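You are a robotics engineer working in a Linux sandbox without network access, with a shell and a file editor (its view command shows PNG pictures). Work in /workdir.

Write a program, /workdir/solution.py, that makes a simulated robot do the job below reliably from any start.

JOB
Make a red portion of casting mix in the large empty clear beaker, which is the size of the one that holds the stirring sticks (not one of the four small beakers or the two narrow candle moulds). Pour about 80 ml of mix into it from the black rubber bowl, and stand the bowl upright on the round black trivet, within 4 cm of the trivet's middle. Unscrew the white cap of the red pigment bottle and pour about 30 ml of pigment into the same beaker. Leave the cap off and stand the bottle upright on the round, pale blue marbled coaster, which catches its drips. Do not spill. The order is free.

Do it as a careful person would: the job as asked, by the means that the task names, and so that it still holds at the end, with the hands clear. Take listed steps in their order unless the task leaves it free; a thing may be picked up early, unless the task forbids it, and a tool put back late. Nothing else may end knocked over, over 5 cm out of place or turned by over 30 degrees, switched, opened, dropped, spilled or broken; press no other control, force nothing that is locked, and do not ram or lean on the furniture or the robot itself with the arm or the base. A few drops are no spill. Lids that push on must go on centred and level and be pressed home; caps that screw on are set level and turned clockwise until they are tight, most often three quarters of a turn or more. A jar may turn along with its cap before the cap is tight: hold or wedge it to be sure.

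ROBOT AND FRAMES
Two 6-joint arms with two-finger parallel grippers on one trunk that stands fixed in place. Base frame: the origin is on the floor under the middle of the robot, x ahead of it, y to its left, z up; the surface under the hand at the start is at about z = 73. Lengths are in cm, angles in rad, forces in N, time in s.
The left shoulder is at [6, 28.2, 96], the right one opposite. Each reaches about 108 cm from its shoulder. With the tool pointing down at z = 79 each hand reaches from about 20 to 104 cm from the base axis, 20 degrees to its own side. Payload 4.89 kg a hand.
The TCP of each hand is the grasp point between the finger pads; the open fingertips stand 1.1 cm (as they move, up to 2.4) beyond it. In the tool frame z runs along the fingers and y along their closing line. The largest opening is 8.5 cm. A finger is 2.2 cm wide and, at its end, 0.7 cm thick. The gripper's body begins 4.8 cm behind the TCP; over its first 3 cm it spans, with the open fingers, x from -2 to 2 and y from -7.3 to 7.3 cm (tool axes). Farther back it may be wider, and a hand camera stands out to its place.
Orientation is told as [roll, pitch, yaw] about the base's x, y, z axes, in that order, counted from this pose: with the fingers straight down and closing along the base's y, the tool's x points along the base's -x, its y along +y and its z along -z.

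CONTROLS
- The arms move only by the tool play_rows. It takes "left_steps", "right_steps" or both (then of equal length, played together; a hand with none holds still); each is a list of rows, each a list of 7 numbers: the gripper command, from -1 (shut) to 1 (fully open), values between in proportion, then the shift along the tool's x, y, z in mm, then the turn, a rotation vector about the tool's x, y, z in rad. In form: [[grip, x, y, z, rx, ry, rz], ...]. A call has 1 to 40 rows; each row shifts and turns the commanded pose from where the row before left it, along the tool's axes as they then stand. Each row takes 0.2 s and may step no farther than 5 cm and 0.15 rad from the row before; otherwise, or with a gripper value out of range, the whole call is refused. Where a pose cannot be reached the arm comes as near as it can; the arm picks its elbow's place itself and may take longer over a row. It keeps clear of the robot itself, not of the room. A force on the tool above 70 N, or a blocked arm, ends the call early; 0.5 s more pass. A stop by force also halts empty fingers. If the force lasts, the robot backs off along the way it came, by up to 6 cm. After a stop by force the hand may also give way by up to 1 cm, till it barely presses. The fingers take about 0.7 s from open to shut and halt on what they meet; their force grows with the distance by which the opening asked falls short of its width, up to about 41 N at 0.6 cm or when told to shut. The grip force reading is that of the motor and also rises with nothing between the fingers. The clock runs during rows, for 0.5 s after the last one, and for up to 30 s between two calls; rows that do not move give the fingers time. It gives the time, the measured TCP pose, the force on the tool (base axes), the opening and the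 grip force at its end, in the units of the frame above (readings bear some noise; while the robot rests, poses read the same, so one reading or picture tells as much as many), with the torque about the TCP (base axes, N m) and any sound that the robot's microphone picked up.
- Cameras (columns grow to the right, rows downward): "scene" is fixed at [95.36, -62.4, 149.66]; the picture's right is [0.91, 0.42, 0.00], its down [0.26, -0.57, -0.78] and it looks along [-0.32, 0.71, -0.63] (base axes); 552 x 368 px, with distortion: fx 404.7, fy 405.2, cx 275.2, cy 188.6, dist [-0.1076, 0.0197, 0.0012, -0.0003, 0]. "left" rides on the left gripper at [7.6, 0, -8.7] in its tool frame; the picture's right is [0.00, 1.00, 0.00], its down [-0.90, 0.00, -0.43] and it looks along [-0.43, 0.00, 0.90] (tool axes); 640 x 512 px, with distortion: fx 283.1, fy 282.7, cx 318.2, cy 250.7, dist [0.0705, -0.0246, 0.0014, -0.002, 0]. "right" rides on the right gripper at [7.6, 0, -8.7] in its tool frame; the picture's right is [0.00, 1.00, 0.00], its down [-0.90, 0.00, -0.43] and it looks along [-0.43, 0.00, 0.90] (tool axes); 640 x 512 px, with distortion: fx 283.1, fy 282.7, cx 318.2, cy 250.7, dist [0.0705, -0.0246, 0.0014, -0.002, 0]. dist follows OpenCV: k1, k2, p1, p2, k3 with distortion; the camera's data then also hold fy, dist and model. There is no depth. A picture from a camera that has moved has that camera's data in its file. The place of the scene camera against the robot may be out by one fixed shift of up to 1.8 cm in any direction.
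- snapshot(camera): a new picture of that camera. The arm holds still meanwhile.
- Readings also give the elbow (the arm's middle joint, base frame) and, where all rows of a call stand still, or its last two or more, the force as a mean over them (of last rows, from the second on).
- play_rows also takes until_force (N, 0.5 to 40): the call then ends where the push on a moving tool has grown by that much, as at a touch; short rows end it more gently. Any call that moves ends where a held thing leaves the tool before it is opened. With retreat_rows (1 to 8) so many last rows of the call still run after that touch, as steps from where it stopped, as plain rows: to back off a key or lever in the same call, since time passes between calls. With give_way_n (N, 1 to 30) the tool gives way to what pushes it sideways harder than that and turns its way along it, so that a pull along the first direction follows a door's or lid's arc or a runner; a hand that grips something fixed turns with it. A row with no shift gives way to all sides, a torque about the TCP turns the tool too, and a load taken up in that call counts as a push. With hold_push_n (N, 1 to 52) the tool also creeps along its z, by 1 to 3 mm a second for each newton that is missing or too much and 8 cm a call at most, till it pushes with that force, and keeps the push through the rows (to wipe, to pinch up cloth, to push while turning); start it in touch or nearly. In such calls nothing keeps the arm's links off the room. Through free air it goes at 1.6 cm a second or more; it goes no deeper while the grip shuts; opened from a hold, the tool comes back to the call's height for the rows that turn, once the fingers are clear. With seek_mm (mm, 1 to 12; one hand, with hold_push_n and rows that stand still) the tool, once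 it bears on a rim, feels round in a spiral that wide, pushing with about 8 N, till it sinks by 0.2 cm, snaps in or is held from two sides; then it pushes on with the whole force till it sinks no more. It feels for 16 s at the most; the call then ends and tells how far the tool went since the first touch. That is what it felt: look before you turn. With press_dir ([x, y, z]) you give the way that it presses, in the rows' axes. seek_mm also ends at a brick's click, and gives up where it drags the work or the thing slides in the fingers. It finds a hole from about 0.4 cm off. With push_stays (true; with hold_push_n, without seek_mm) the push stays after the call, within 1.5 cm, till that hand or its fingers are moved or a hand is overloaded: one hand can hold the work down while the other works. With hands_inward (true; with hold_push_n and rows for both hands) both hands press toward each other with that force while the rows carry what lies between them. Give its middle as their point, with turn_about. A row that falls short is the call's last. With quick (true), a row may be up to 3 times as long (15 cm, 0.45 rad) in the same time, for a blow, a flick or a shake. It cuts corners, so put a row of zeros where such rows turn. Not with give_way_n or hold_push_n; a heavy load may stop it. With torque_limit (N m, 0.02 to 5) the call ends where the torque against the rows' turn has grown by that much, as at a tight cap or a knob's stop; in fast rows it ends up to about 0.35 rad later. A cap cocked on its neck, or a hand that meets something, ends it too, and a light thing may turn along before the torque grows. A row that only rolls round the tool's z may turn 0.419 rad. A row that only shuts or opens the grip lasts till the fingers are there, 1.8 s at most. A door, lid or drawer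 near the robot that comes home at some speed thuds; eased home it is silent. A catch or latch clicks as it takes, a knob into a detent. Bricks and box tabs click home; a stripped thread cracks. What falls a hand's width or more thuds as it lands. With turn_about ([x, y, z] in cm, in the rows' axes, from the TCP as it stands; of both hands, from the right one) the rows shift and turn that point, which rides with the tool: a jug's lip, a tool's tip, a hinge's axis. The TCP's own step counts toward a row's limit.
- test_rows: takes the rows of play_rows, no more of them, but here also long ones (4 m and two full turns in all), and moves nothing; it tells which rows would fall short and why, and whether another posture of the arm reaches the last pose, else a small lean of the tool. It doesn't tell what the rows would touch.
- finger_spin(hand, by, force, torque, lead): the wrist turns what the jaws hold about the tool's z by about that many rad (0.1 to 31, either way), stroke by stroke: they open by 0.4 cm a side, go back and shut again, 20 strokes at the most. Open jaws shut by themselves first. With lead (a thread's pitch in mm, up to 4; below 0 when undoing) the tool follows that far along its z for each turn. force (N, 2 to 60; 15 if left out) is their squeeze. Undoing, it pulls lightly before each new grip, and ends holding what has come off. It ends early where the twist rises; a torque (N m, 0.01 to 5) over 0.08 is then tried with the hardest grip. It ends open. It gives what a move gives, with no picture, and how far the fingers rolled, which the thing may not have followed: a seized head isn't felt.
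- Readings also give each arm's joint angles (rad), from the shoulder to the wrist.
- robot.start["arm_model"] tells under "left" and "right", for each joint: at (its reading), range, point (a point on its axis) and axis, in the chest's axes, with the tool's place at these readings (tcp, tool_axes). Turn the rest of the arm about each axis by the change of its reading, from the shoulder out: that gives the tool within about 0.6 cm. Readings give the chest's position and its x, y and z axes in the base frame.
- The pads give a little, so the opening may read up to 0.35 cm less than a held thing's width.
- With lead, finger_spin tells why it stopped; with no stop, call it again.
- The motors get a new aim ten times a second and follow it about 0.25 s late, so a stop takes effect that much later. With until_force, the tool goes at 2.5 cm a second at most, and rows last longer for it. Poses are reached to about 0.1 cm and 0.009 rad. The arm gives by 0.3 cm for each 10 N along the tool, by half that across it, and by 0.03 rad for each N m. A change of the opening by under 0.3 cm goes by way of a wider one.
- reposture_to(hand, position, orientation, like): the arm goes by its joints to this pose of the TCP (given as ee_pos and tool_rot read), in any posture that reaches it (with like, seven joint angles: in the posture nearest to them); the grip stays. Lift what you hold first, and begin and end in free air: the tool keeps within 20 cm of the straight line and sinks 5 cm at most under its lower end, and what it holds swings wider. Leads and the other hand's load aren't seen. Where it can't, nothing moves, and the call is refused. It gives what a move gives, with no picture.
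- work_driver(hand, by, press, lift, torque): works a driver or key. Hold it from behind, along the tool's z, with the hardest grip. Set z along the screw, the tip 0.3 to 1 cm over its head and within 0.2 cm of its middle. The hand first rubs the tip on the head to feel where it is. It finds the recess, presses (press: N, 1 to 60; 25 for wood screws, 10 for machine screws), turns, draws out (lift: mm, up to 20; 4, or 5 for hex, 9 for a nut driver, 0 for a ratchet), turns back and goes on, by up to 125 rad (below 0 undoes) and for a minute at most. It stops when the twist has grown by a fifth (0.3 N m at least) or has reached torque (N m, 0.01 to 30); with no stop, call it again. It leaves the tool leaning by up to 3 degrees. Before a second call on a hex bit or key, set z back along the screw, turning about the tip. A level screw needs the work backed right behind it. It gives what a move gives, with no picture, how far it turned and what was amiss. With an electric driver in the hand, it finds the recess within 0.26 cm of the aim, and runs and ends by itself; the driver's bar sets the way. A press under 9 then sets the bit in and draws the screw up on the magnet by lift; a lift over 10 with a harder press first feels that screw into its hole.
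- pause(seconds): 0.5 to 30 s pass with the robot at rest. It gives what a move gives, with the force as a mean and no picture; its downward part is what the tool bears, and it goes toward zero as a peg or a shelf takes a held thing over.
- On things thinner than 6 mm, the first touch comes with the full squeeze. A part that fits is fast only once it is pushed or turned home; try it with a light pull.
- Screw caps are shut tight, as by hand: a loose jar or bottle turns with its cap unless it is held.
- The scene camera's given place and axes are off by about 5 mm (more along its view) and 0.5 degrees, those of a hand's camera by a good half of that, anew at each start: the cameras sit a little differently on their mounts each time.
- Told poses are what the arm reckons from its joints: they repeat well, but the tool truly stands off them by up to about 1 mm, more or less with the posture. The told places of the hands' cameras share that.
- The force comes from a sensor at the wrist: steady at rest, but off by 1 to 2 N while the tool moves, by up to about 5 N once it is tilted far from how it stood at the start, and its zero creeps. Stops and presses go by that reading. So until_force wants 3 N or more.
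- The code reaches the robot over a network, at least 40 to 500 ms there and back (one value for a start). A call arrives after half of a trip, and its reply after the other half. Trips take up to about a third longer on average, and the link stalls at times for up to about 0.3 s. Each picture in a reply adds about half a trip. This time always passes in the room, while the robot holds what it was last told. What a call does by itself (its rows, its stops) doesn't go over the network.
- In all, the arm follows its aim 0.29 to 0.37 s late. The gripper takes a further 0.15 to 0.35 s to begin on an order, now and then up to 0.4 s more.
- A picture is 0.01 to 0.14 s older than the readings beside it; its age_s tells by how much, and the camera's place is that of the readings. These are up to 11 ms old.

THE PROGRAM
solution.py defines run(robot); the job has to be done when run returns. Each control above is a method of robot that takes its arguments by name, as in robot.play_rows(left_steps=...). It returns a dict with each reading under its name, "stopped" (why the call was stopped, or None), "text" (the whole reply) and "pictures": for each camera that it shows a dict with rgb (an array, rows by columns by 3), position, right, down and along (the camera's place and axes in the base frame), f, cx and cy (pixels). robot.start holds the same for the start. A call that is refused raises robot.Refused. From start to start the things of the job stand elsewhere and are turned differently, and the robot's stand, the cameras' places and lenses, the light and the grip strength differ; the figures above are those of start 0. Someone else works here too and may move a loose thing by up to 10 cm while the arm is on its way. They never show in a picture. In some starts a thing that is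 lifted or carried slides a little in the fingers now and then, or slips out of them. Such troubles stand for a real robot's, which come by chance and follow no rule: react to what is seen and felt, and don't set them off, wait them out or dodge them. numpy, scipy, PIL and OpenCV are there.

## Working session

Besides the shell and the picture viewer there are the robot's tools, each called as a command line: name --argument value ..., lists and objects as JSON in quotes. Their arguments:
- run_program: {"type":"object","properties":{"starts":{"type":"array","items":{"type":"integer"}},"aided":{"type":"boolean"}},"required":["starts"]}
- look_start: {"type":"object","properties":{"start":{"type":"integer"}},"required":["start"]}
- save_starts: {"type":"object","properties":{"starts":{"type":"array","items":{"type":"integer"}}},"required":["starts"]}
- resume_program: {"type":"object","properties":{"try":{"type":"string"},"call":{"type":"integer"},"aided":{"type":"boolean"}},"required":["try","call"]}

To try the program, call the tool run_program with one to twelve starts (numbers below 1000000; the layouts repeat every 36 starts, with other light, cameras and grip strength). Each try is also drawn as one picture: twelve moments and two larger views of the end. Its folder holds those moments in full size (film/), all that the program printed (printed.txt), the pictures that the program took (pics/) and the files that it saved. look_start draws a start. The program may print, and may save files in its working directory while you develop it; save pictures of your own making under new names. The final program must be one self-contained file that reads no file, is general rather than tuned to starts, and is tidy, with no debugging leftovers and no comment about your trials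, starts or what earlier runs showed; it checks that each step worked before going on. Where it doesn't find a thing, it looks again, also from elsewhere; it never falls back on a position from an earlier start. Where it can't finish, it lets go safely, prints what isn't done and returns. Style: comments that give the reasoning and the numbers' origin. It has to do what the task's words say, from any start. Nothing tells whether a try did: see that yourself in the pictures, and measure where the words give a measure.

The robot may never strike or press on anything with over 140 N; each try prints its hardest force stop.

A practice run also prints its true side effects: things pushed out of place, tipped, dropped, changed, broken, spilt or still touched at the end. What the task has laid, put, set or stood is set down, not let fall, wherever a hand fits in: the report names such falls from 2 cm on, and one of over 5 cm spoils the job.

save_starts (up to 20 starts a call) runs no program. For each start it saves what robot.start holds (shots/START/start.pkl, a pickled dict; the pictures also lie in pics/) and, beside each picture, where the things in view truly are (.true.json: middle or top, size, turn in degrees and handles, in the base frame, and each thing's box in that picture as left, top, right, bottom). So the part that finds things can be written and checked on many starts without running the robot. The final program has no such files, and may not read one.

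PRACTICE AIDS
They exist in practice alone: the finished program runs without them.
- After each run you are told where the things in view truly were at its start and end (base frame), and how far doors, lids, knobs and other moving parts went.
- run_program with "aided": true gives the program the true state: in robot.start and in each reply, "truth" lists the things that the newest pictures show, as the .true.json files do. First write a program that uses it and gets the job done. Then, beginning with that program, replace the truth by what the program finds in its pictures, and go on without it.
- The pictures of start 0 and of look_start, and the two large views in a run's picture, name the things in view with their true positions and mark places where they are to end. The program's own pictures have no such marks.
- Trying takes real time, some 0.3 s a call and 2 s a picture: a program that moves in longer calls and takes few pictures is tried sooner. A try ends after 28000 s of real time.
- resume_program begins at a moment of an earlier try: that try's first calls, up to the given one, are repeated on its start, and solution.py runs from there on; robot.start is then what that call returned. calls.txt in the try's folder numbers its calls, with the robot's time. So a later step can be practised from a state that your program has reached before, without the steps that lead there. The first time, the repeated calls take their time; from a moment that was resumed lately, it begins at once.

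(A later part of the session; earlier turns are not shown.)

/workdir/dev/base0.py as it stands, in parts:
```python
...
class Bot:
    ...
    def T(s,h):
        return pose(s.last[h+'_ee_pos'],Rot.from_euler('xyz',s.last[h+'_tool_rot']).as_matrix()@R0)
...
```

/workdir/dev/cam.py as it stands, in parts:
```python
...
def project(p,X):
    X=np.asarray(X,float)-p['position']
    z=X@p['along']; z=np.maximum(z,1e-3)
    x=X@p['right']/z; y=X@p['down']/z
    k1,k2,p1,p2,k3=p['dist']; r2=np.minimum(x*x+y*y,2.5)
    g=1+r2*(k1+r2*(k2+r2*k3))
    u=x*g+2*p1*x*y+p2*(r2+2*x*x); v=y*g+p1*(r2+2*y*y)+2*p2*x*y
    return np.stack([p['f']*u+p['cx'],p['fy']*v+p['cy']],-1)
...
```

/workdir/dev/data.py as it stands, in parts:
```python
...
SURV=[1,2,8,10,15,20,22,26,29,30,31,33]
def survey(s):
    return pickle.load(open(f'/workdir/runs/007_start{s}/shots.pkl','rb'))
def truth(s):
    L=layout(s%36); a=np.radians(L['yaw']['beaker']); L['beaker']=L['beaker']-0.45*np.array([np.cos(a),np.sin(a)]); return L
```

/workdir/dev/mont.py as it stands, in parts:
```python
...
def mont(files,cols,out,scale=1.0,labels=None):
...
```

```bash
cd /workdir; ls; ls dev dev/exp runs; cat dev/base0.py
```

```text
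dev
pics
runs
shots
solution.py
start0
dev:
base0.py
cam.py
data.py
exp
lay.py
m.png
m0.png
m12.png
m2.png
m24.png
mont.py
s2.py
show.py
summ.py
t1.py
t2.py
t3.py
t4.py
v1.py

dev/exp:
e1.py
e2.py
e3.py
e4.py
e5.py

runs:
003_start0
004_start0
005_start0
006_start0
007_start1
007_start10
007_start15
007_start2
007_start20
007_start22
007_start26
007_start29
007_start30
007_start31
007_start33
007_start8
import numpy as np, cv2, pickle, time
from scipy.spatial.transform import Rotation as Rot
R0=np.diag([-1.,1,-1])
def pose(p,R):
    T=np.eye(4); T[:3,:3]=R; T[:3,3]=p; return T
def rot(v): return Rot.from_rotvec(v).as_matrix()
def rz(a): return rot([0,0,a])
def ry(a): return rot([0,a,0])
def rx(a): return rot([a,0,0])
def tool(az,pitch,roll=0):
    "az: heading deg, pitch: deg below horizontal"
    return rz(np.radians(az))@ry(np.radians(pitch-90))@R0@rz(np.radians(roll))
def between(A,B,step=3.0,turn=0.12):
    rv=Rot.from_matrix(A[:3,:3].T@B[:3,:3]).as_rotvec()
    n=max(1,int(np.ceil(max(np.linalg.norm(B[:3,3]-A[:3,3])/step,np.linalg.norm(rv)/turn))))
    return [pose(A[:3,3]+(B[:3,3]-A[:3,3])*k/n,A[:3,:3]@rot(rv*k/n)) for k in range(1,n+1)]
class Bot:
    def __init__(s,robot):
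        s.r=robot; s.last=robot.start; s.grip={h:(1. if robot.start[h+'_finger_force']<3 else -1.) for h in('left','right')}; s.shots=[]; s.cmd={h:s.T(h) for h in('left','right')}
    def T(s,h):
        return pose(s.last[h+'_ee_pos'],Rot.from_euler('xyz',s.last[h+'_tool_rot']).as_matrix()@R0)
    def take(s,r):
        if 'left_ee_pos' in r: s.last=r
        if r.get('stopped'): print('STOPPED',r['stopped'])
        return r
    def play(s,h,Ts,**kw):
        A=s.cmd[h]; rows=[]
        for B in Ts:
            D=np.linalg.inv(A)@B
            rows.append([float(s.grip[h]),*map(float,D[:3,3]*10),*map(float,Rot.from_matrix(D[:3,:3]).as_rotvec())]); A=B
        for i in range(0,len(rows),40):
            r=s.take(s.r.play_rows(**{h+'_steps':rows[i:i+40]},**kw))
            if r.get('stopped'):
                s.cmd[h]=s.T(h); return r
        s.cmd[h]=A
        D=np.linalg.inv(A)@s.T(h); e=np.linalg.norm(D[:3,3]); a=np.linalg.norm(Rot.from_matrix(D[:3,:3]).as_rotvec())
        if e>0.15 or a>0.012: print('  off',h,D[:3,3].round(2),round(a,3))
        if e>1 or a>0.05: s.cmd[h]=s.T(h); print(r['text'])
        return r
    def go(s,h,*Ts,step=3.0,turn=0.12,**kw):
        A=s.cmd[h]; P=[]
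        for B in Ts: P+=between(A,B,step,turn); A=B
        return s.play(h,P,**kw)
    def jaw(s,h,w,n=2):
        s.grip[h]=float(np.clip(w/8.5*2-1,-1,1)); return s.play(h,[s.cmd[h]]*n)
    def snap(s,c,tag=''):
        r=s.r.snapshot(camera=c); p=dict(r['pictures'][c]); p['tag']=tag; p['cam']=c; p['truth']=r.get('truth'); p['TL']=s.T('left'); p['TR']=s.T('right'); s.shots.append(p); return p
    def weigh(s,h,sec=1.0,tag=''):
        r=s.take(s.r.pause(seconds=sec)); print(tag,'t',r['clock'],'F',r.get(h+'_mean force'),'M',r[h+'_wrist_torque'],'w',r[h+'_grip_width'],r[h+'_finger_force']); return r
    def save(s):
        pickle.dump(s.shots,open('shots.pkl','wb'))
def cam_pose(eye,target,up=(0,0,1),flip=False):
    "tool pose that puts the hand camera at eye looking at target; camera under the tool unless flip"
    a=np.array(target,float)-eye; a/=np.linalg.norm(a)
    r=np.cross(up,a); r/=np.linalg.norm(r)
    if flip: r=-r
    d=np.cross(a,r)
    C=np.array([[0,1,0],[-.9025,0,-.4308],[-.4308,0,.9025]]).T
    R=Rot.from_matrix(np.array([r,d,a]).T@C.T).as_matrix()
    return pose(np.array(eye)-R@[7.6,0,-8.7],R)
def thing(r,name,k=0):
    t=r['truth']; t=t['things'] if isinstance(t,dict) else t
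    return [x for x in t if x['name']==name][k]
```

```bash
cd /workdir/dev; for f in cam.py mont.py show.py summ.py lay.py data.py v1.py; do echo "#### $f"; cat $f; done; for f in exp/e2.py exp/e3.py exp/e4.py exp/e5.py; do echo "#### $f"; cat $f; done
```

```text
#### cam.py
import numpy as np, cv2
def project(p,X):
    X=np.asarray(X,float)-p['position']
    z=X@p['along']; z=np.maximum(z,1e-3)
    x=X@p['right']/z; y=X@p['down']/z
    k1,k2,p1,p2,k3=p['dist']; r2=np.minimum(x*x+y*y,2.5)
    g=1+r2*(k1+r2*(k2+r2*k3))
    u=x*g+2*p1*x*y+p2*(r2+2*x*x); v=y*g+p1*(r2+2*y*y)+2*p2*x*y
    return np.stack([p['f']*u+p['cx'],p['fy']*v+p['cy']],-1)
def rays(p,uv):
    K=np.array([[p['f'],0,p['cx']],[0,p['fy'],p['cy']],[0,0,1]])
    n=cv2.undistortPoints(np.asarray(uv,float).reshape(-1,1,2),K,np.array(p['dist'],float)).reshape(-1,2)
    return n[:,:1]*p['right']+n[:,1:]*p['down']+p['along']
def onplane(p,uv,z):
    d=rays(p,uv); return p['position']+d*((z-p['position'][2])/d[:,2:])
def circle(c,r,z,n=90):
    a=np.linspace(0,2*np.pi,n,endpoint=False); return np.stack([c[0]+r*np.cos(a),c[1]+r*np.sin(a),0*a+z],-1)
def crop(p,box,k=4,curves=(),gamma=1,stretch=False):
    x0,y0,x1,y1=box; im=p['rgb'][y0:y1,x0:x1,::-1].astype(float)
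    if stretch:
        lo,hi=np.percentile(im,[2,90]); im=np.clip((im-lo)/(hi-lo),0,1)*255
    im=(255*(im/255)**gamma).astype(np.uint8)
    im=cv2.resize(im,None,fx=k,fy=k,interpolation=cv2.INTER_CUBIC)
    for C in curves:
        for u in (project(p,C)-[x0,y0]+.5)*k-.5: cv2.circle(im,(int(round(u[0])),int(round(u[1]))),1,(0,255,0),-1)
    return im
#### mont.py
import cv2, numpy as np, sys
def mont(files,cols,out,scale=1.0,labels=None):
    ims=[cv2.imread(f) if isinstance(f,str) else f for f in files]
    ims=[cv2.resize(i,None,fx=scale,fy=scale,interpolation=cv2.INTER_AREA if scale<1 else cv2.INTER_CUBIC) for i in ims]
    h=max(i.shape[0] for i in ims); w=max(i.shape[1] for i in ims)
    rows=(len(ims)+cols-1)//cols
    M=np.zeros((rows*h,cols*w,3),np.uint8)
    for k,i in enumerate(ims):
        i=i.copy()
        if labels: cv2.putText(i,str(labels[k]),(4,18),0,0.6,(0,255,255),2)
        M[k//cols*h:k//cols*h+i.shape[0],k%cols*w:k%cols*w+i.shape[1]]=i
    cv2.imwrite(out,M)
if __name__=='__main__':
    for a in (0,12,24):
        mont([f'/workdir/shots/{s}/pics/000_scene.png' for s in range(a,a+12)],3,f'/workdir/dev/m{a}.png',1.0,list(range(a,a+12)))
#### show.py
import pickle,sys,cv2,glob
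from mont import mont
def shots(run):
    return pickle.load(open(glob.glob(f'/workdir/runs/{run}*/shots.pkl')[0],'rb'))
if __name__=='__main__':
    S=shots(sys.argv[1]); idx=eval(sys.argv[2]) if len(sys.argv)>2 else range(len(S))
    cols=int(sys.argv[3]) if len(sys.argv)>3 else 3
    sc=float(sys.argv[4]) if len(sys.argv)>4 else 1
    mont([S[i]['rgb'][...,::-1].copy() for i in idx],cols,'/workdir/dev/m.png',sc,[f"{i} {S[i].get('tag')}" for i in idx])
#### summ.py
import pickle, json, glob, sys
import numpy as np
def load(s):
    d=pickle.load(open(f'/workdir/shots/{s}/start.pkl','rb'))
    T={}
    for c in ('scene','left','right'):
        for t in json.load(open(f'/workdir/shots/{s}/pics/000_{c}.true.json'))['things']:
            key=(t['name'],tuple(t.get('centre',t.get('top'))))
            T[key]=t
    return d,list(T.values())
if __name__=='__main__':
  for s in range(int(sys.argv[1]),int(sys.argv[2])):
    d,T=load(s)
    def g(n):
        r=[t for t in T if t['name']==n and 'centre' in t]
        return r[0] if r else None
    out=f'{s:2d} '
    for n,k in (('rubber mixing bowl','bowl'),('large beaker','beak'),('trivet','triv'),('red pigment cap','red'),('yellow pigment cap','yel'),('blue pigment cap','blu'),('blue marbled coaster','coas')):
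        t=g(n)
        out+=f"{k} "+(f"{t['centre'][0]:.0f},{t['centre'][1]:.0f} " if t else 'None ')
    t=g('large beaker'); b=g('rubber mixing bowl')
    print(out, t and t['size'], t and t['foot_top_z'], b['size'], b['foot_top_z'], d['chest position'], d['left_ee_pos'], d['right_ee_pos'], d['pictures']['scene']['position'])
#### lay.py
from summ import *
def layout(s):
    d,T=load(s)
    t=json.load(open(f'/workdir/shots/{s}/pics/000_scene.true.json'))['things']
    L={'bowl':t[0],'beaker':t[1],'trivet':t[2],'bottle':t[3],'coaster':t[4]}
    assert t[3]['name']=='pigment bottle'
    out={k:np.array((v.get('centre') or v.get('top'))[:2]) for k,v in L.items()}
    out['yaw']={k:v['yaw'] for k,v in L.items()}
    out['sgn']=1 if L['bowl']['yaw']<0 else -1
    return out
if __name__=='__main__':
  for s in range(36):
    L=layout(s)
    print(s,L['sgn'],' '.join(f"{k}({L[k][0]:.0f},{L[k][1]:.0f})" for k in ('bowl','beaker','trivet','bottle','coaster')),'| rel',' '.join(f"{k[:4]}({L['sgn']*(L[k]-L['bowl'])[0]:.0f},{L['sgn']*(L[k]-L['bowl'])[1]:.0f})" for k in ('beaker','trivet','bottle','coaster')), L['yaw']['beaker'])
#### data.py
import pickle,glob,numpy as np,json
from lay import layout
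from summ import load
SURV=[1,2,8,10,15,20,22,26,29,30,31,33]
def survey(s):
    return pickle.load(open(f'/workdir/runs/007_start{s}/shots.pkl','rb'))
def truth(s):
    L=layout(s%36); a=np.radians(L['yaw']['beaker']); L['beaker']=L['beaker']-0.45*np.array([np.cos(a),np.sin(a)]); return L
#### v1.py
import numpy as np, cv2, time
from cam import project
from data import *
from mont import mont
def feat(p):
    im=cv2.GaussianBlur(p['rgb'].astype(np.float32),(0,0),0.8)
    return np.log(im+20)
MASK=np.ones((512,640),np.uint8)
cv2.fillPoly(MASK,[np.array([(0,385),(120,350),(185,280),(235,280),(240,345),(190,420),(210,470),(245,435),(400,435),(435,470),(455,420),(400,345),(405,280),(460,280),(525,350),(640,385),(640,512),(0,512)])],0)
MASK[:3]=0;MASK[:,:3]=0;MASK[:,-3:]=0
def ringmap(views,r,z,xs,ys,noise=0.02,tol=0):
    st=xs[1]-xs[0]; G=np.stack([*np.meshgrid(xs,ys,indexing='ij'),np.full((len(xs),len(ys)),z)],-1)
    n=int(r/st)+3; d=np.arange(-n,n+1)*st; D=d[:,None]+1j*d[None,:]
    w=np.exp(-.5*((abs(D)-r)/(0.6*st))**2); w/=w.sum(); K=w*np.exp(2j*np.angle(D))
    E=0;N=0
    for p in views:
        uv=project(p,G).astype(np.float32)
        f=cv2.remap(p['F'],uv,None,cv2.INTER_LINEAR); ok=cv2.remap(MASK,uv,None,cv2.INTER_NEAREST)
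        gx=cv2.Sobel(f,cv2.CV_32F,0,1)/8/st; gy=cv2.Sobel(f,cv2.CV_32F,1,0)/8/st
        g=gx+1j*gy
        e=(g*g).mean(-1)/((abs(g)**2).mean(-1)+noise**2)*ok
        E=E+e;N=N+ok.astype(np.float32)
    S=cv2.filter2D(E.real.astype(np.float32),-1,K.real)+cv2.filter2D(E.imag.astype(np.float32),-1,K.imag)
    return S,cv2.filter2D(N,-1,w)
def peaks(M,xs,ys,k=4,sep=4):
    M=M.copy();out=[]
    for _ in range(k):
        i,j=np.unravel_index(M.argmax(),M.shape); out.append((round(float(xs[i]),1),round(float(ys[j]),1),round(float(M[i,j]),2)))
        cv2.circle(M,(int(j),int(i)),int(sep/(xs[1]-xs[0])),-9,-1)
    return out
if __name__=='__main__':
  xs=np.arange(15,115,.2); ys=np.arange(-60,60,.2)
  for s in SURV:
    V=survey(s)[:10]; T=truth(s); t=time.time()
    for p in V: p['F']=feat(p)
    a,n=ringmap(V,3.7,82.7,xs,ys); b,m=ringmap(V,3.05,73.1,xs,ys)
    print(s,T['beaker'].round(1),peaks((a+b)/(n+m+2),xs,ys),round(time.time()-t,1))
#### exp/e2.py
def run(robot):
    b=Bot(robot)
    B=np.array([82.2,-9.6,75.9]); K=np.array([47.03,10.8,73])
    Tb=pose(B,np.eye(3))
    G=pose([-6.25,0,7.75],ry(np.radians(-10))@tool(90,90))
    b.go('left',cam_pose([47,33,85],[47,10.8,77]))
    b.snap('left','empty')
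    b.grip['right']=3.5/4.25-1
    b.go('right',Tb@G@pose([0,0,-12],np.eye(3)))
    b.weigh('right',2,'free')
    b.go('right',Tb@G,step=1.5)
    b.snap('right','pre')
    b.jaw('right',0,1); b.weigh('right',1,'shut'); b.snap('right','shut')
    up=pose(B+[0,0,12],np.eye(3))
    b.go('right',up@G,step=1.0); b.weigh('right',2,'lifted'); p=b.snap('right','lifted'); print(thing(p,'rubber mixing bowl'))
    lip=np.array([6.45,0,8.75])
    def at(deg,back=1.3,h=3.0):
        R=ry(np.radians(deg)); return pose(K+[-back,0,9.8+h]-R@lip,R)
    b.go('right',at(0,5,14)@G,step=2)
    b.go('right',at(0,6,5)@G,at(30,2.5,4.5)@G,step=1.5,turn=0.05)
    for d in (38,41,44,47,50,53):
        b.go('right',at(d)@G,step=0.5,turn=0.02)
        p=b.snap('left',f'{d} a'); b.weigh('right',2,str(d)); p=b.snap('left',f'{d} b'); print(thing(p,'rubber mixing bowl'),(at(d)@[0,0,4.4,1]).round(2))
    b.snap('right','tilted')
    b.weigh('right',3); b.snap('left','late')
    b.go('right',at(36)@G,step=0.5,turn=0.04)
    b.go('right',at(30,2.5,4.5)@G,at(0,6,5)@G,at(0,5,14)@G,step=1.5,turn=0.05)
    b.snap('left','after')
    b.go('right',up@G,step=2); b.weigh('right',2,'back')
    b.go('right',pose(B+[0,0,1],np.eye(3))@G,step=1.5)
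    r=b.go('right',pose(B+[0,0,-0.5],np.eye(3))@G,step=0.2,until_force=3); print(r['text'])
    b.jaw('right',3.5,1)
    b.go('right',Tb@G@pose([0,0,-12],np.eye(3)))
    b.go('right',pose([84,-9.6,96],tool(0,90))); b.snap('right','bowl top')
    b.save()
#### exp/e3.py
def run(robot):
    b=Bot(robot)
    P=np.array([77.0,6.2,73.]); az=20
    H=pose(P+rz(np.radians(az))@[-0.5,0,4.8],tool(az,35))
    back=lambda T,d: T@pose([0,0,-d],np.eye(3))
    up=lambda T,d: pose([0,0,d],np.eye(3))@T
    b.go('right',up(back(H,6),15),back(H,6)); b.snap('right','pre'); b.go('right',H,step=1.5); b.snap('right','at')
    b.jaw('right',0,1); b.weigh('right',1,'hold'); b.snap('right','hold'); print(b.last['right_joint angles'])
    C=lambda a: pose(P+[0,0,11.0],tool(az+a,90))
    b.grip['left']=5.6/4.25-1
    b.go('left',up(C(0),15)); b.snap('left','above')
    b.go('left',C(0),step=1.0); b.snap('left','at'); b.weigh('left',1,'capopen'); b.snap('scene')
    for sgn in (1,-1):
        print(robot.test_rows(left_steps=[[b.grip['left'],0,0,0,0,0,sgn*0.1]]*16)['text'])
    def st(tag):
        p=b.snap('scene',tag); print(tag,[(t['name'][:8],t['centre'],t['yaw'],t['tilt']) for t in (thing(p,'red pigment cap'),thing(p,'pigment bottle'))])
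    for k in range(12):
        b.go('left',C(-30),turn=0.3)
        b.jaw('left',0,1); b.weigh('left',0.5,'shut')
        r=b.go('left',C(30),turn=0.15); b.weigh('left',0.5,'turned')
        if 'sound' in r['text']: print(r['text'])
        st(f'stroke{k}')
        b.go('left',up(C(30),0.5),step=0.25); r=b.weigh('left',0.5,'pull'); print(r['right_mean force'],r['left_ee_pos'],r['right_ee_pos'])
        if r['left_mean force'][2]>-2: break
        b.go('left',C(30),step=0.5)
        b.jaw('left',5.6,1)
    b.go('left',up(C(30),10),step=1); b.snap('left','off'); st('off')
    b.save()
#### exp/e4.py
def run(robot):
    b=Bot(robot)
    back=lambda T,d: T@pose([0,0,-d],np.eye(3))
    up=lambda T,d: pose([0,0,d],np.eye(3))@T
    P=np.array([77.0,6.2,73.]); K=np.array([47.03,10.8,73])
    C=pose([58,30,75.3],tool(0,90))
    b.go('left',up(C,18),up(C,1.2)); r=b.go('left',up(C,-0.5),step=0.2,until_force=3); print(r['left_ee_pos'])
    b.jaw('left',5.6,1); b.go('left',up(C,22)); p=b.snap('left','cap'); print(thing(p,'red pigment cap'))
    b.jaw('right',8.5,1); H=b.cmd['right']; b.go('right',back(H,6),up(back(H,6),18))
    b.go('right',pose(P+[7,0,14],tool(0,90))); b.snap('right','in bottle')
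    b.go('right',pose(P+[4,0,14],tool(0,90))); b.snap('right','in bottle')
    b.go('right',pose(P+[4,0,24],tool(0,90)))
    B=np.array([82.2,-9.6,75.9]); Tb=pose(B,np.eye(3))
    G=pose([-6.25,0,7.75],ry(np.radians(-6))@tool(90,90))
    b.go('left',cam_pose([47,33,88],[47,10.8,77]))
    b.grip['right']=3.5/4.25-1
    b.go('right',back(Tb@G,12)); b.go('right',Tb@G,step=1.5)
    b.jaw('right',0,1); b.weigh('right',1,'shut')
    b.go('right',up(Tb@G,12),step=1.0); p=b.snap('right','lifted'); print(thing(p,'rubber mixing bowl'))
    lip=np.array([6.45,0,8.75])
    def at(deg,back=1.0,h=2.7):
        R=ry(np.radians(deg)); return pose(K+[-back,0,9.8+h]-R@lip,R)
    b.go('right',at(0,5,14)@G,step=2)
    b.go('right',at(0,6,5)@G,at(30,2.5,4.5)@G,at(38)@G,step=1.5,turn=0.05); b.snap('left','empty'); b.snap('right','38'); b.weigh('right',2,'38')
    b.go('right',at(52)@G,step=0.5,turn=0.01); b.weigh('right',3,'52');  b.weigh('right',1,'52'); p=b.snap('left','52'); b.snap('right','52'); print(thing(p,'rubber mixing bowl'))
    b.go('right',at(38)@G,step=0.5,turn=0.04); b.weigh('right',2,'38'); b.snap('left','after')
    b.go('right',at(30,2.5,4.5)@G,at(0,6,5)@G,at(0,5,14)@G,step=1.5,turn=0.05)
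    b.go('right',up(Tb@G,12),up(Tb@G,1),step=2)
    r=b.go('right',up(Tb@G,-0.5),step=0.2,until_force=3)
    b.jaw('right',3.5,1); b.go('right',back(Tb@G,12)); b.snap('right','scale')
    # steep grasp
    G=pose([-0.3,0,6.2],tool(0,55)); Tp=pose(P,rz(np.radians(20)))
    b.grip['right']=1
    b.go('right',up(back(Tp@G,8),10),back(Tp@G,8)); b.snap('right','pre'); b.go('right',Tp@G,step=1); b.weigh('right',0.5,'at')
    b.jaw('right',0,1); b.weigh('right',1,'hold')
    b.go('right',up(Tp@G,14),step=1.5); b.weigh('right',2,'lifted'); p=b.snap('right','lifted'); print(thing(p,'pigment bottle'))
    lip=np.array([1.7,0,10.0])
    b.go('right',at(0,8,14)@G,step=2); b.go('right',at(0,8,8)@G,at(40,2,5)@G,step=1.5,turn=0.06)
    b.snap('left','40')
    for d in (48,52,56,60,64,68,72,76):
        b.go('right',at(d,0.8,3.8)@G,step=0.5,turn=0.02); b.weigh('right',2,str(d)); p=b.snap('left',f'{d}'); print(thing(p,'pigment bottle'))
    b.snap('right','tilted'); b.snap('scene')
    b.go('right',at(48,0.8,3.8)@G,turn=0.05); b.weigh('right',2,'48'); b.snap('left','after')
    b.save()
#### exp/e5.py
def both(b,L,R):
    n=max(len(between(b.cmd['left'],L,4.5,.14)),len(between(b.cmd['right'],R,4.5,.14)))
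    kw={}
    for h,B in (('left',L),('right',R)):
        A=b.T(h); rv=Rot.from_matrix(A[:3,:3].T@B[:3,:3]).as_rotvec()
        P=[pose(A[:3,3]+(B[:3,3]-A[:3,3])*k/n,A[:3,:3]@rot(rv*k/n)) for k in range(n+1)]
        rows=[]
        for a,c in zip(P,P[1:]):
            D=np.linalg.inv(a)@c; rows.append([1.,*map(float,D[:3,3]*10),*map(float,Rot.from_matrix(D[:3,:3]).as_rotvec())])
        kw[h+'_steps']=rows; b.cmd[h]=B
    b.take(b.r.play_rows(**kw))
def run(robot):
    b=Bot(robot); t=time.time()
    for x,y,az in ((36,20,-25),(48,36,40),(64,14,0),(82,32,-70),(84,16,25)):
        both(b,pose([x,y,105],tool(az,90)),pose([x,-y,105],tool(-az,90)))
        print([(np.linalg.inv(b.cmd[h])@b.T(h))[:3,3].round(2) for h in ('left','right')],b.last['left_joint angles'],b.last['right_joint angles'])
        b.snap('left','survey'); p=b.snap('right','survey')
    K=np.array(thing(p,'large beaker')['centre'])
    both(b,pose([55,35,108],tool(0,90)),pose([55,-35,108],tool(0,90)))
    for h,s in (('left',1),('right',-1)):
        d=K[:2]-[6,42*s]; d/=np.linalg.norm(d)
        b.go(h,cam_pose([*(K[:2]-20*d),99],K),step=4.5,turn=.14); b.snap(h,'beaker')
        if h=='left': b.go(h,pose([55,35*s,108],tool(0,90)),step=4.5,turn=.14)
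    b.save(); print('real',time.time()-t)
```

View /workdir/start0/pics/000_scene.png

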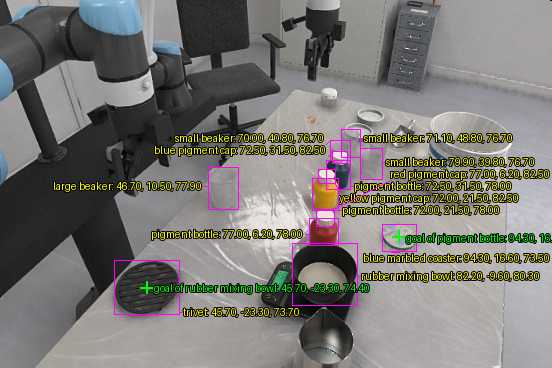

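```bash
cd /workdir/dev; python3 show.py 007_start22 "range(12)" 3 0.85; python3 lay.py
```

```text
0 1 bowl(82,-10) beaker(47,10) trivet(46,-23) bottle(77,6) coaster(94,17) | rel beak(-36,20) triv(-36,-14) bott(-5,16) coas(12,26) -138.0
1 1 bowl(92,-10) beaker(56,6) trivet(61,-44) bottle(75,11) coaster(101,14) | rel beak(-36,16) triv(-31,-35) bott(-17,20) coas(9,24) -106.0
2 1 bowl(67,-5) beaker(29,3) trivet(34,-16) bottle(49,-7) coaster(88,15) | rel beak(-38,7) triv(-33,-12) bott(-18,-2) coas(21,20) -58.0
3 1 bowl(82,-5) beaker(56,20) trivet(44,-36) bottle(71,13) coaster(92,18) | rel beak(-26,25) triv(-38,-32) bott(-11,18) coas(9,23) -102.0
4 1 bowl(82,-5) beaker(58,-3) trivet(57,-33) bottle(72,10) coaster(96,30) | rel beak(-24,2) triv(-25,-28) bott(-10,14) coas(13,34) 74.0
5 1 bowl(92,0) beaker(61,18) trivet(60,-13) bottle(72,20) coaster(104,18) | rel beak(-31,17) triv(-32,-13) bott(-20,20) coas(12,18) -122.0
6 1 bowl(92,-5) beaker(54,6) trivet(59,-19) bottle(72,15) coaster(85,11) | rel beak(-38,11) triv(-33,-15) bott(-20,20) coas(-7,16) 9.0
7 1 bowl(87,0) beaker(49,5) trivet(52,-18) bottle(67,-5) coaster(82,18) | rel beak(-38,4) triv(-36,-19) bott(-20,-5) coas(-5,17) -128.0
8 1 bowl(87,-5) beaker(64,7) trivet(63,-26) bottle(68,17) coaster(102,24) | rel beak(-23,12) triv(-24,-21) bott(-20,22) coas(15,28) -58.0
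9 1 bowl(87,-5) beaker(63,-11) trivet(58,-36) bottle(79,9) coaster(101,14) | rel beak(-24,-6) triv(-29,-31) bott(-8,14) coas(14,18) -74.0
10 1 bowl(82,-5) beaker(58,24) trivet(44,-34) bottle(72,14) coaster(97,-4) | rel beak(-24,29) triv(-38,-29) bott(-10,19) coas(15,0) -39.0
11 1 bowl(92,-5) beaker(55,1) trivet(57,-18) bottle(84,11) coaster(96,10) | rel beak(-37,5) triv(-35,-13) bott(-8,16) coas(4,14) 146.0
12 1 bowl(82,-10) beaker(47,-2) trivet(52,-48) bottle(63,-6) coaster(87,23) | rel beak(-36,8) triv(-30,-38) bott(-19,3) coas(4,33) -145.0
13 1 bowl(92,-10) beaker(70,10) trivet(64,-49) bottle(82,8) coaster(100,12) | rel beak(-22,20) triv(-28,-39) bott(-10,18) coas(7,22) 65.0
14 1 bowl(72,0) beaker(34,4) trivet(35,-22) bottle(58,20) coaster(93,18) | rel beak(-39,3) triv(-38,-22) bott(-15,20) coas(21,18) -113.0
15 -1 bowl(58,10) beaker(91,-13) trivet(91,12) bottle(64,-6) coaster(33,-16) | rel beak(-33,23) triv(-34,-2) bott(-6,16) coas(24,26) -109.0
16 1 bowl(87,-10) beaker(51,4) trivet(59,-19) bottle(72,5) coaster(103,-9) | rel beak(-36,14) triv(-29,-9) bott(-15,14) coas(16,1) -95.0
17 -1 bowl(58,-0) beaker(89,-22) trivet(82,19) bottle(63,-18) coaster(33,-12) | rel beak(-31,22) triv(-24,-20) bott(-5,17) coas(25,12) 113.0
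18 1 bowl(92,0) beaker(68,23) trivet(62,-13) bottle(89,13) coaster(94,26) | rel beak(-24,22) triv(-30,-13) bott(-3,12) coas(2,25) -17.0
19 1 bowl(87,-5) beaker(63,15) trivet(53,-14) bottle(79,16) coaster(104,7) | rel beak(-24,19) triv(-34,-10) bott(-8,20) coas(17,12) 95.0
20 -1 bowl(58,10) beaker(92,-8) trivet(92,20) bottle(66,-4) coaster(30,-15) | rel beak(-35,18) triv(-34,-11) bott(-8,14) coas(28,25) 35.0
21 1 bowl(87,-5) beaker(57,3) trivet(52,-20) bottle(81,15) coaster(96,13) | rel beak(-30,8) triv(-35,-16) bott(-6,19) coas(9,18) -66.0
22 1 bowl(82,-10) beaker(44,-8) trivet(51,-27) bottle(63,-7) coaster(105,5) | rel beak(-38,2) triv(-31,-17) bott(-20,3) coas(23,14) -138.0
23 1 bowl(87,-10) beaker(49,-4) trivet(62,-22) bottle(76,11) coaster(95,13) | rel beak(-38,5) triv(-25,-13) bott(-11,20) coas(7,22) 81.0
24 1 bowl(82,-10) beaker(49,-7) trivet(47,-26) bottle(65,4) coaster(101,3) | rel beak(-33,3) triv(-35,-16) bott(-17,13) coas(18,12) -23.0
25 1 bowl(87,-10) beaker(51,-3) trivet(56,-25) bottle(90,13) coaster(101,-11) | rel beak(-36,7) triv(-32,-16) bott(2,22) coas(14,-2) -8.0
26 1 bowl(82,-5) beaker(40,-2) trivet(48,-43) bottle(84,22) coaster(73,13) | rel beak(-42,2) triv(-34,-38) bott(2,27) coas(-10,18) -171.0
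27 1 bowl(72,0) beaker(50,6) trivet(35,-22) bottle(69,22) coaster(95,11) | rel beak(-23,6) triv(-37,-22) bott(-4,21) coas(23,10) -90.0
28 1 bowl(87,0) beaker(63,-2) trivet(54,-28) bottle(71,18) coaster(93,34) | rel beak(-24,-3) triv(-34,-29) bott(-16,18) coas(6,34) 16.0
29 -1 bowl(58,-0) beaker(96,6) trivet(84,24) bottle(77,-28) coaster(33,-22) | rel beak(-38,-7) triv(-26,-25) bott(-19,28) coas(25,21) -76.0
30 1 bowl(92,-5) beaker(68,-12) trivet(65,-37) bottle(77,13) coaster(92,27) | rel beak(-24,-7) triv(-27,-32) bott(-16,18) coas(-0,31) -68.0
31 1 bowl(67,-5) beaker(31,14) trivet(39,-16) bottle(68,8) coaster(95,10) | rel beak(-36,19) triv(-28,-12) bott(0,13) coas(27,14) -133.0
32 1 bowl(72,0) beaker(39,2) trivet(38,-26) bottle(66,21) coaster(90,6) | rel beak(-33,2) triv(-34,-26) bott(-7,21) coas(18,6) -4.0
33 1 bowl(67,5) beaker(28,30) trivet(32,-31) bottle(58,19) coaster(89,11) | rel beak(-39,24) triv(-35,-36) bott(-9,13) coas(22,6) -58.0
34 1 bowl(87,-10) beaker(50,-19) trivet(63,-40) bottle(70,6) coaster(97,15) | rel beak(-37,-10) triv(-24,-30) bott(-17,16) coas(10,24) -118.0
35 1 bowl(72,0) beaker(43,17) trivet(40,-22) bottle(62,18) coaster(90,16) | rel beak(-29,17) triv(-32,-23) bott(-10,18) coas(18,16) 0.0
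```

View /workdir/dev/m.png

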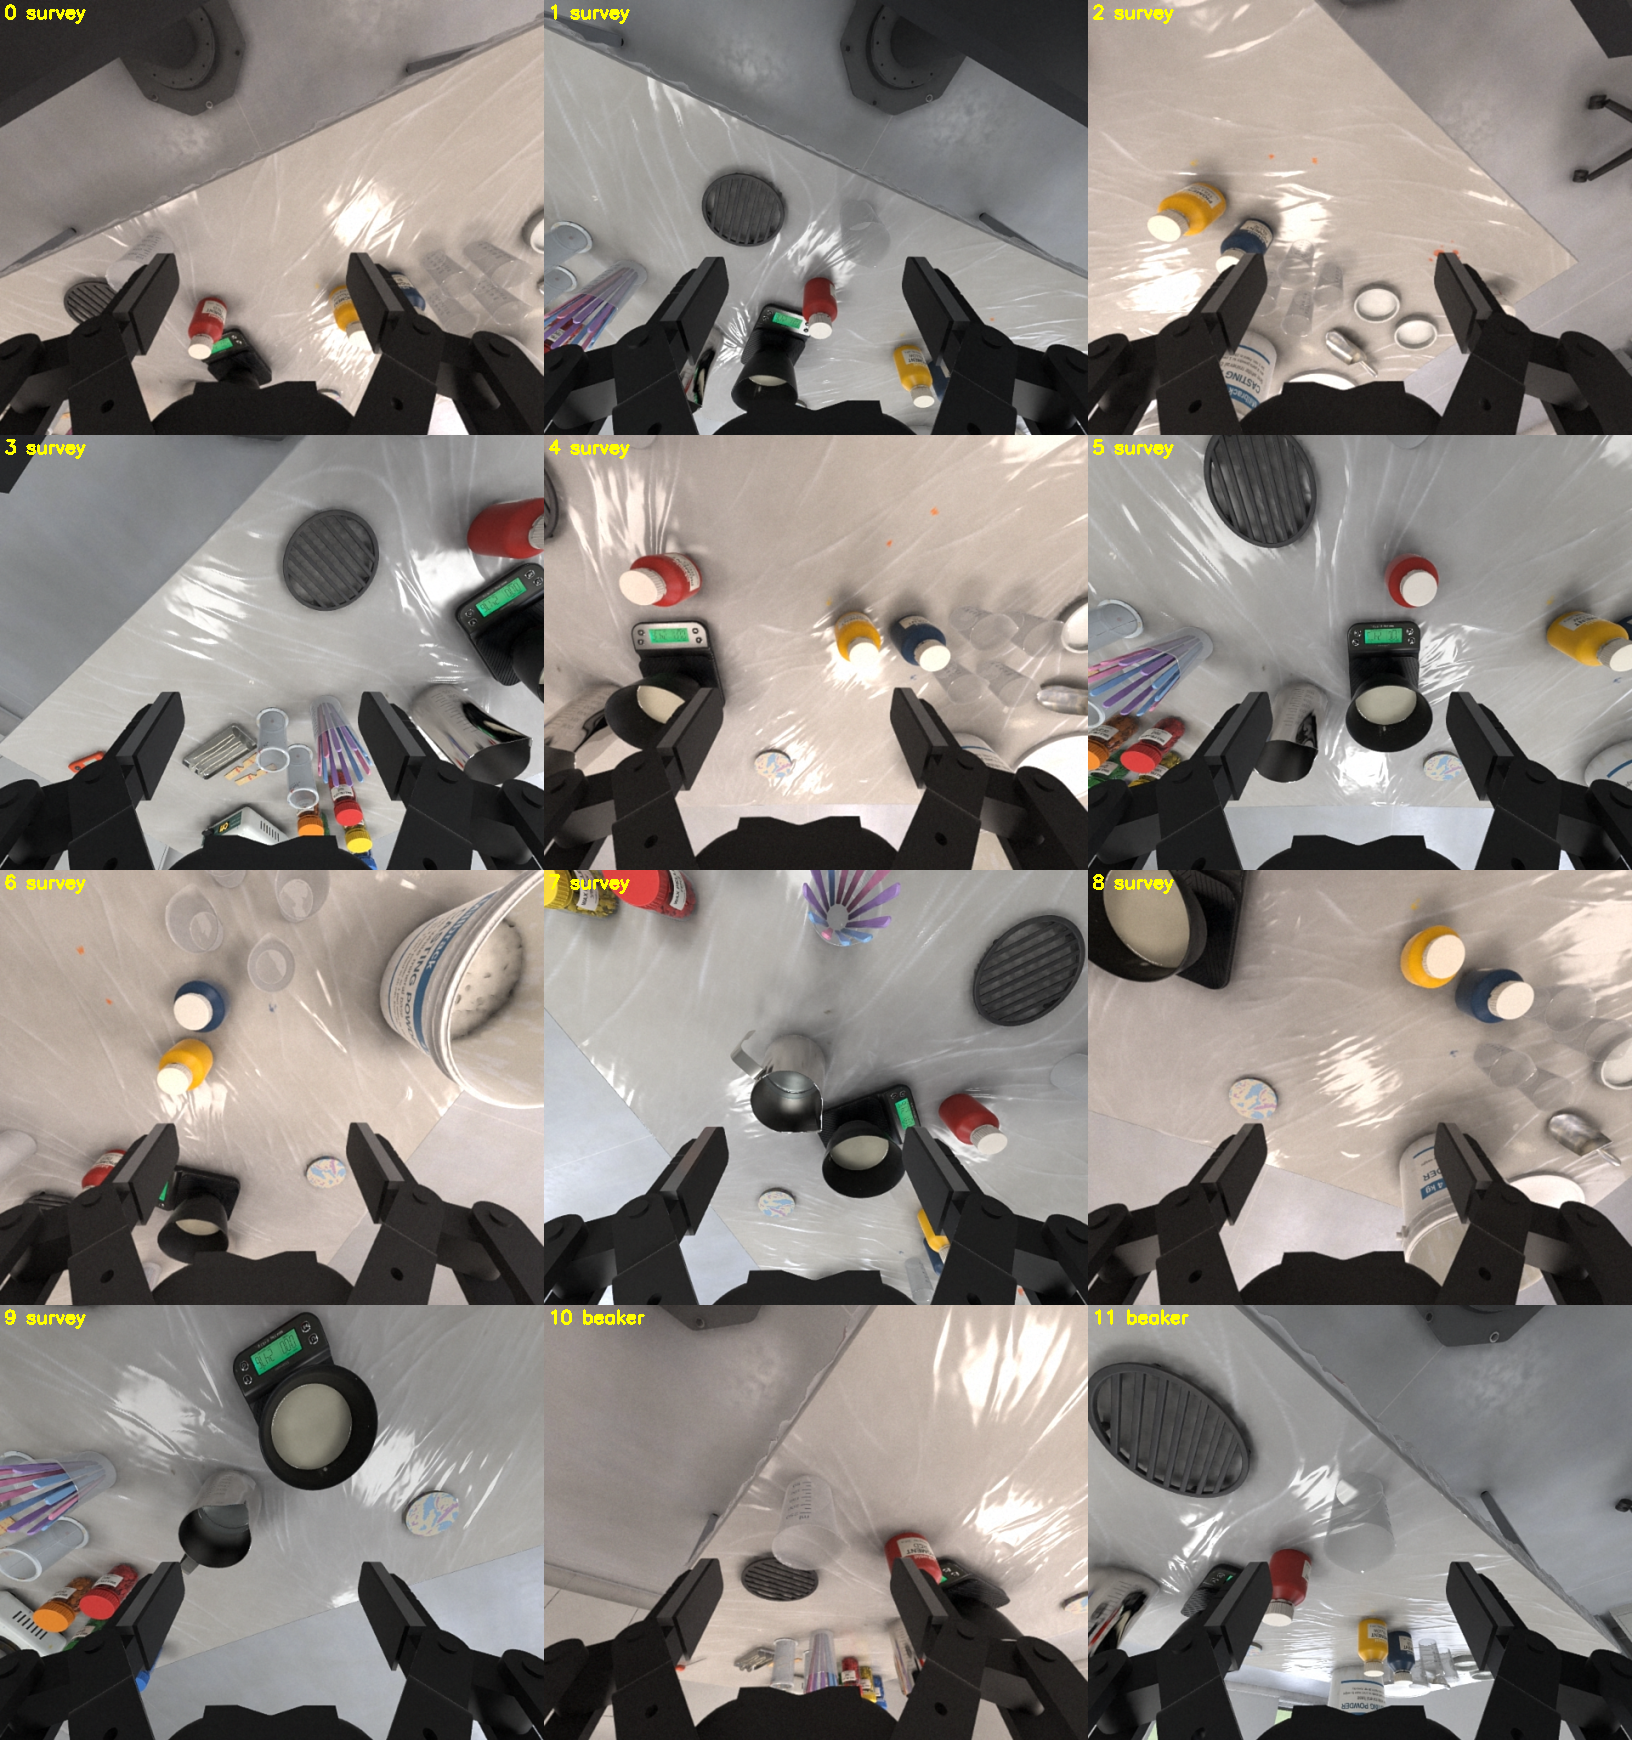

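```bash
cd /workdir/dev; cat > t5.py <<'E'
import numpy as np, cv2
from data import *
from cam import *
from mont import mont
ims=[]
for s in SURV:
    V=survey(s)[:10]; T=truth(s); sg=T['sgn']
    c=np.array([*(T['bowl']+sg*np.array([-10,0])),75.9])
    best=min(V,key=lambda p: np.linalg.norm(project(p,c)-[320,150]))
    xs=np.arange(-3,3,.02); ys=np.arange(-5,5,.02)
    G=np.stack([*np.meshgrid(c[0]+sg*xs,c[1]+sg*ys,indexing='ij'),np.full((len(xs),len(ys)),75.5)],-1)
    ims.append(cv2.remap(best['rgb'][...,::-1].copy(),project(best,G).astype(np.float32),None,cv2.INTER_CUBIC))
mont(ims,4,'m.png',0.7,SURV)
E
python3 t5.py
```

```text
(no output)
```

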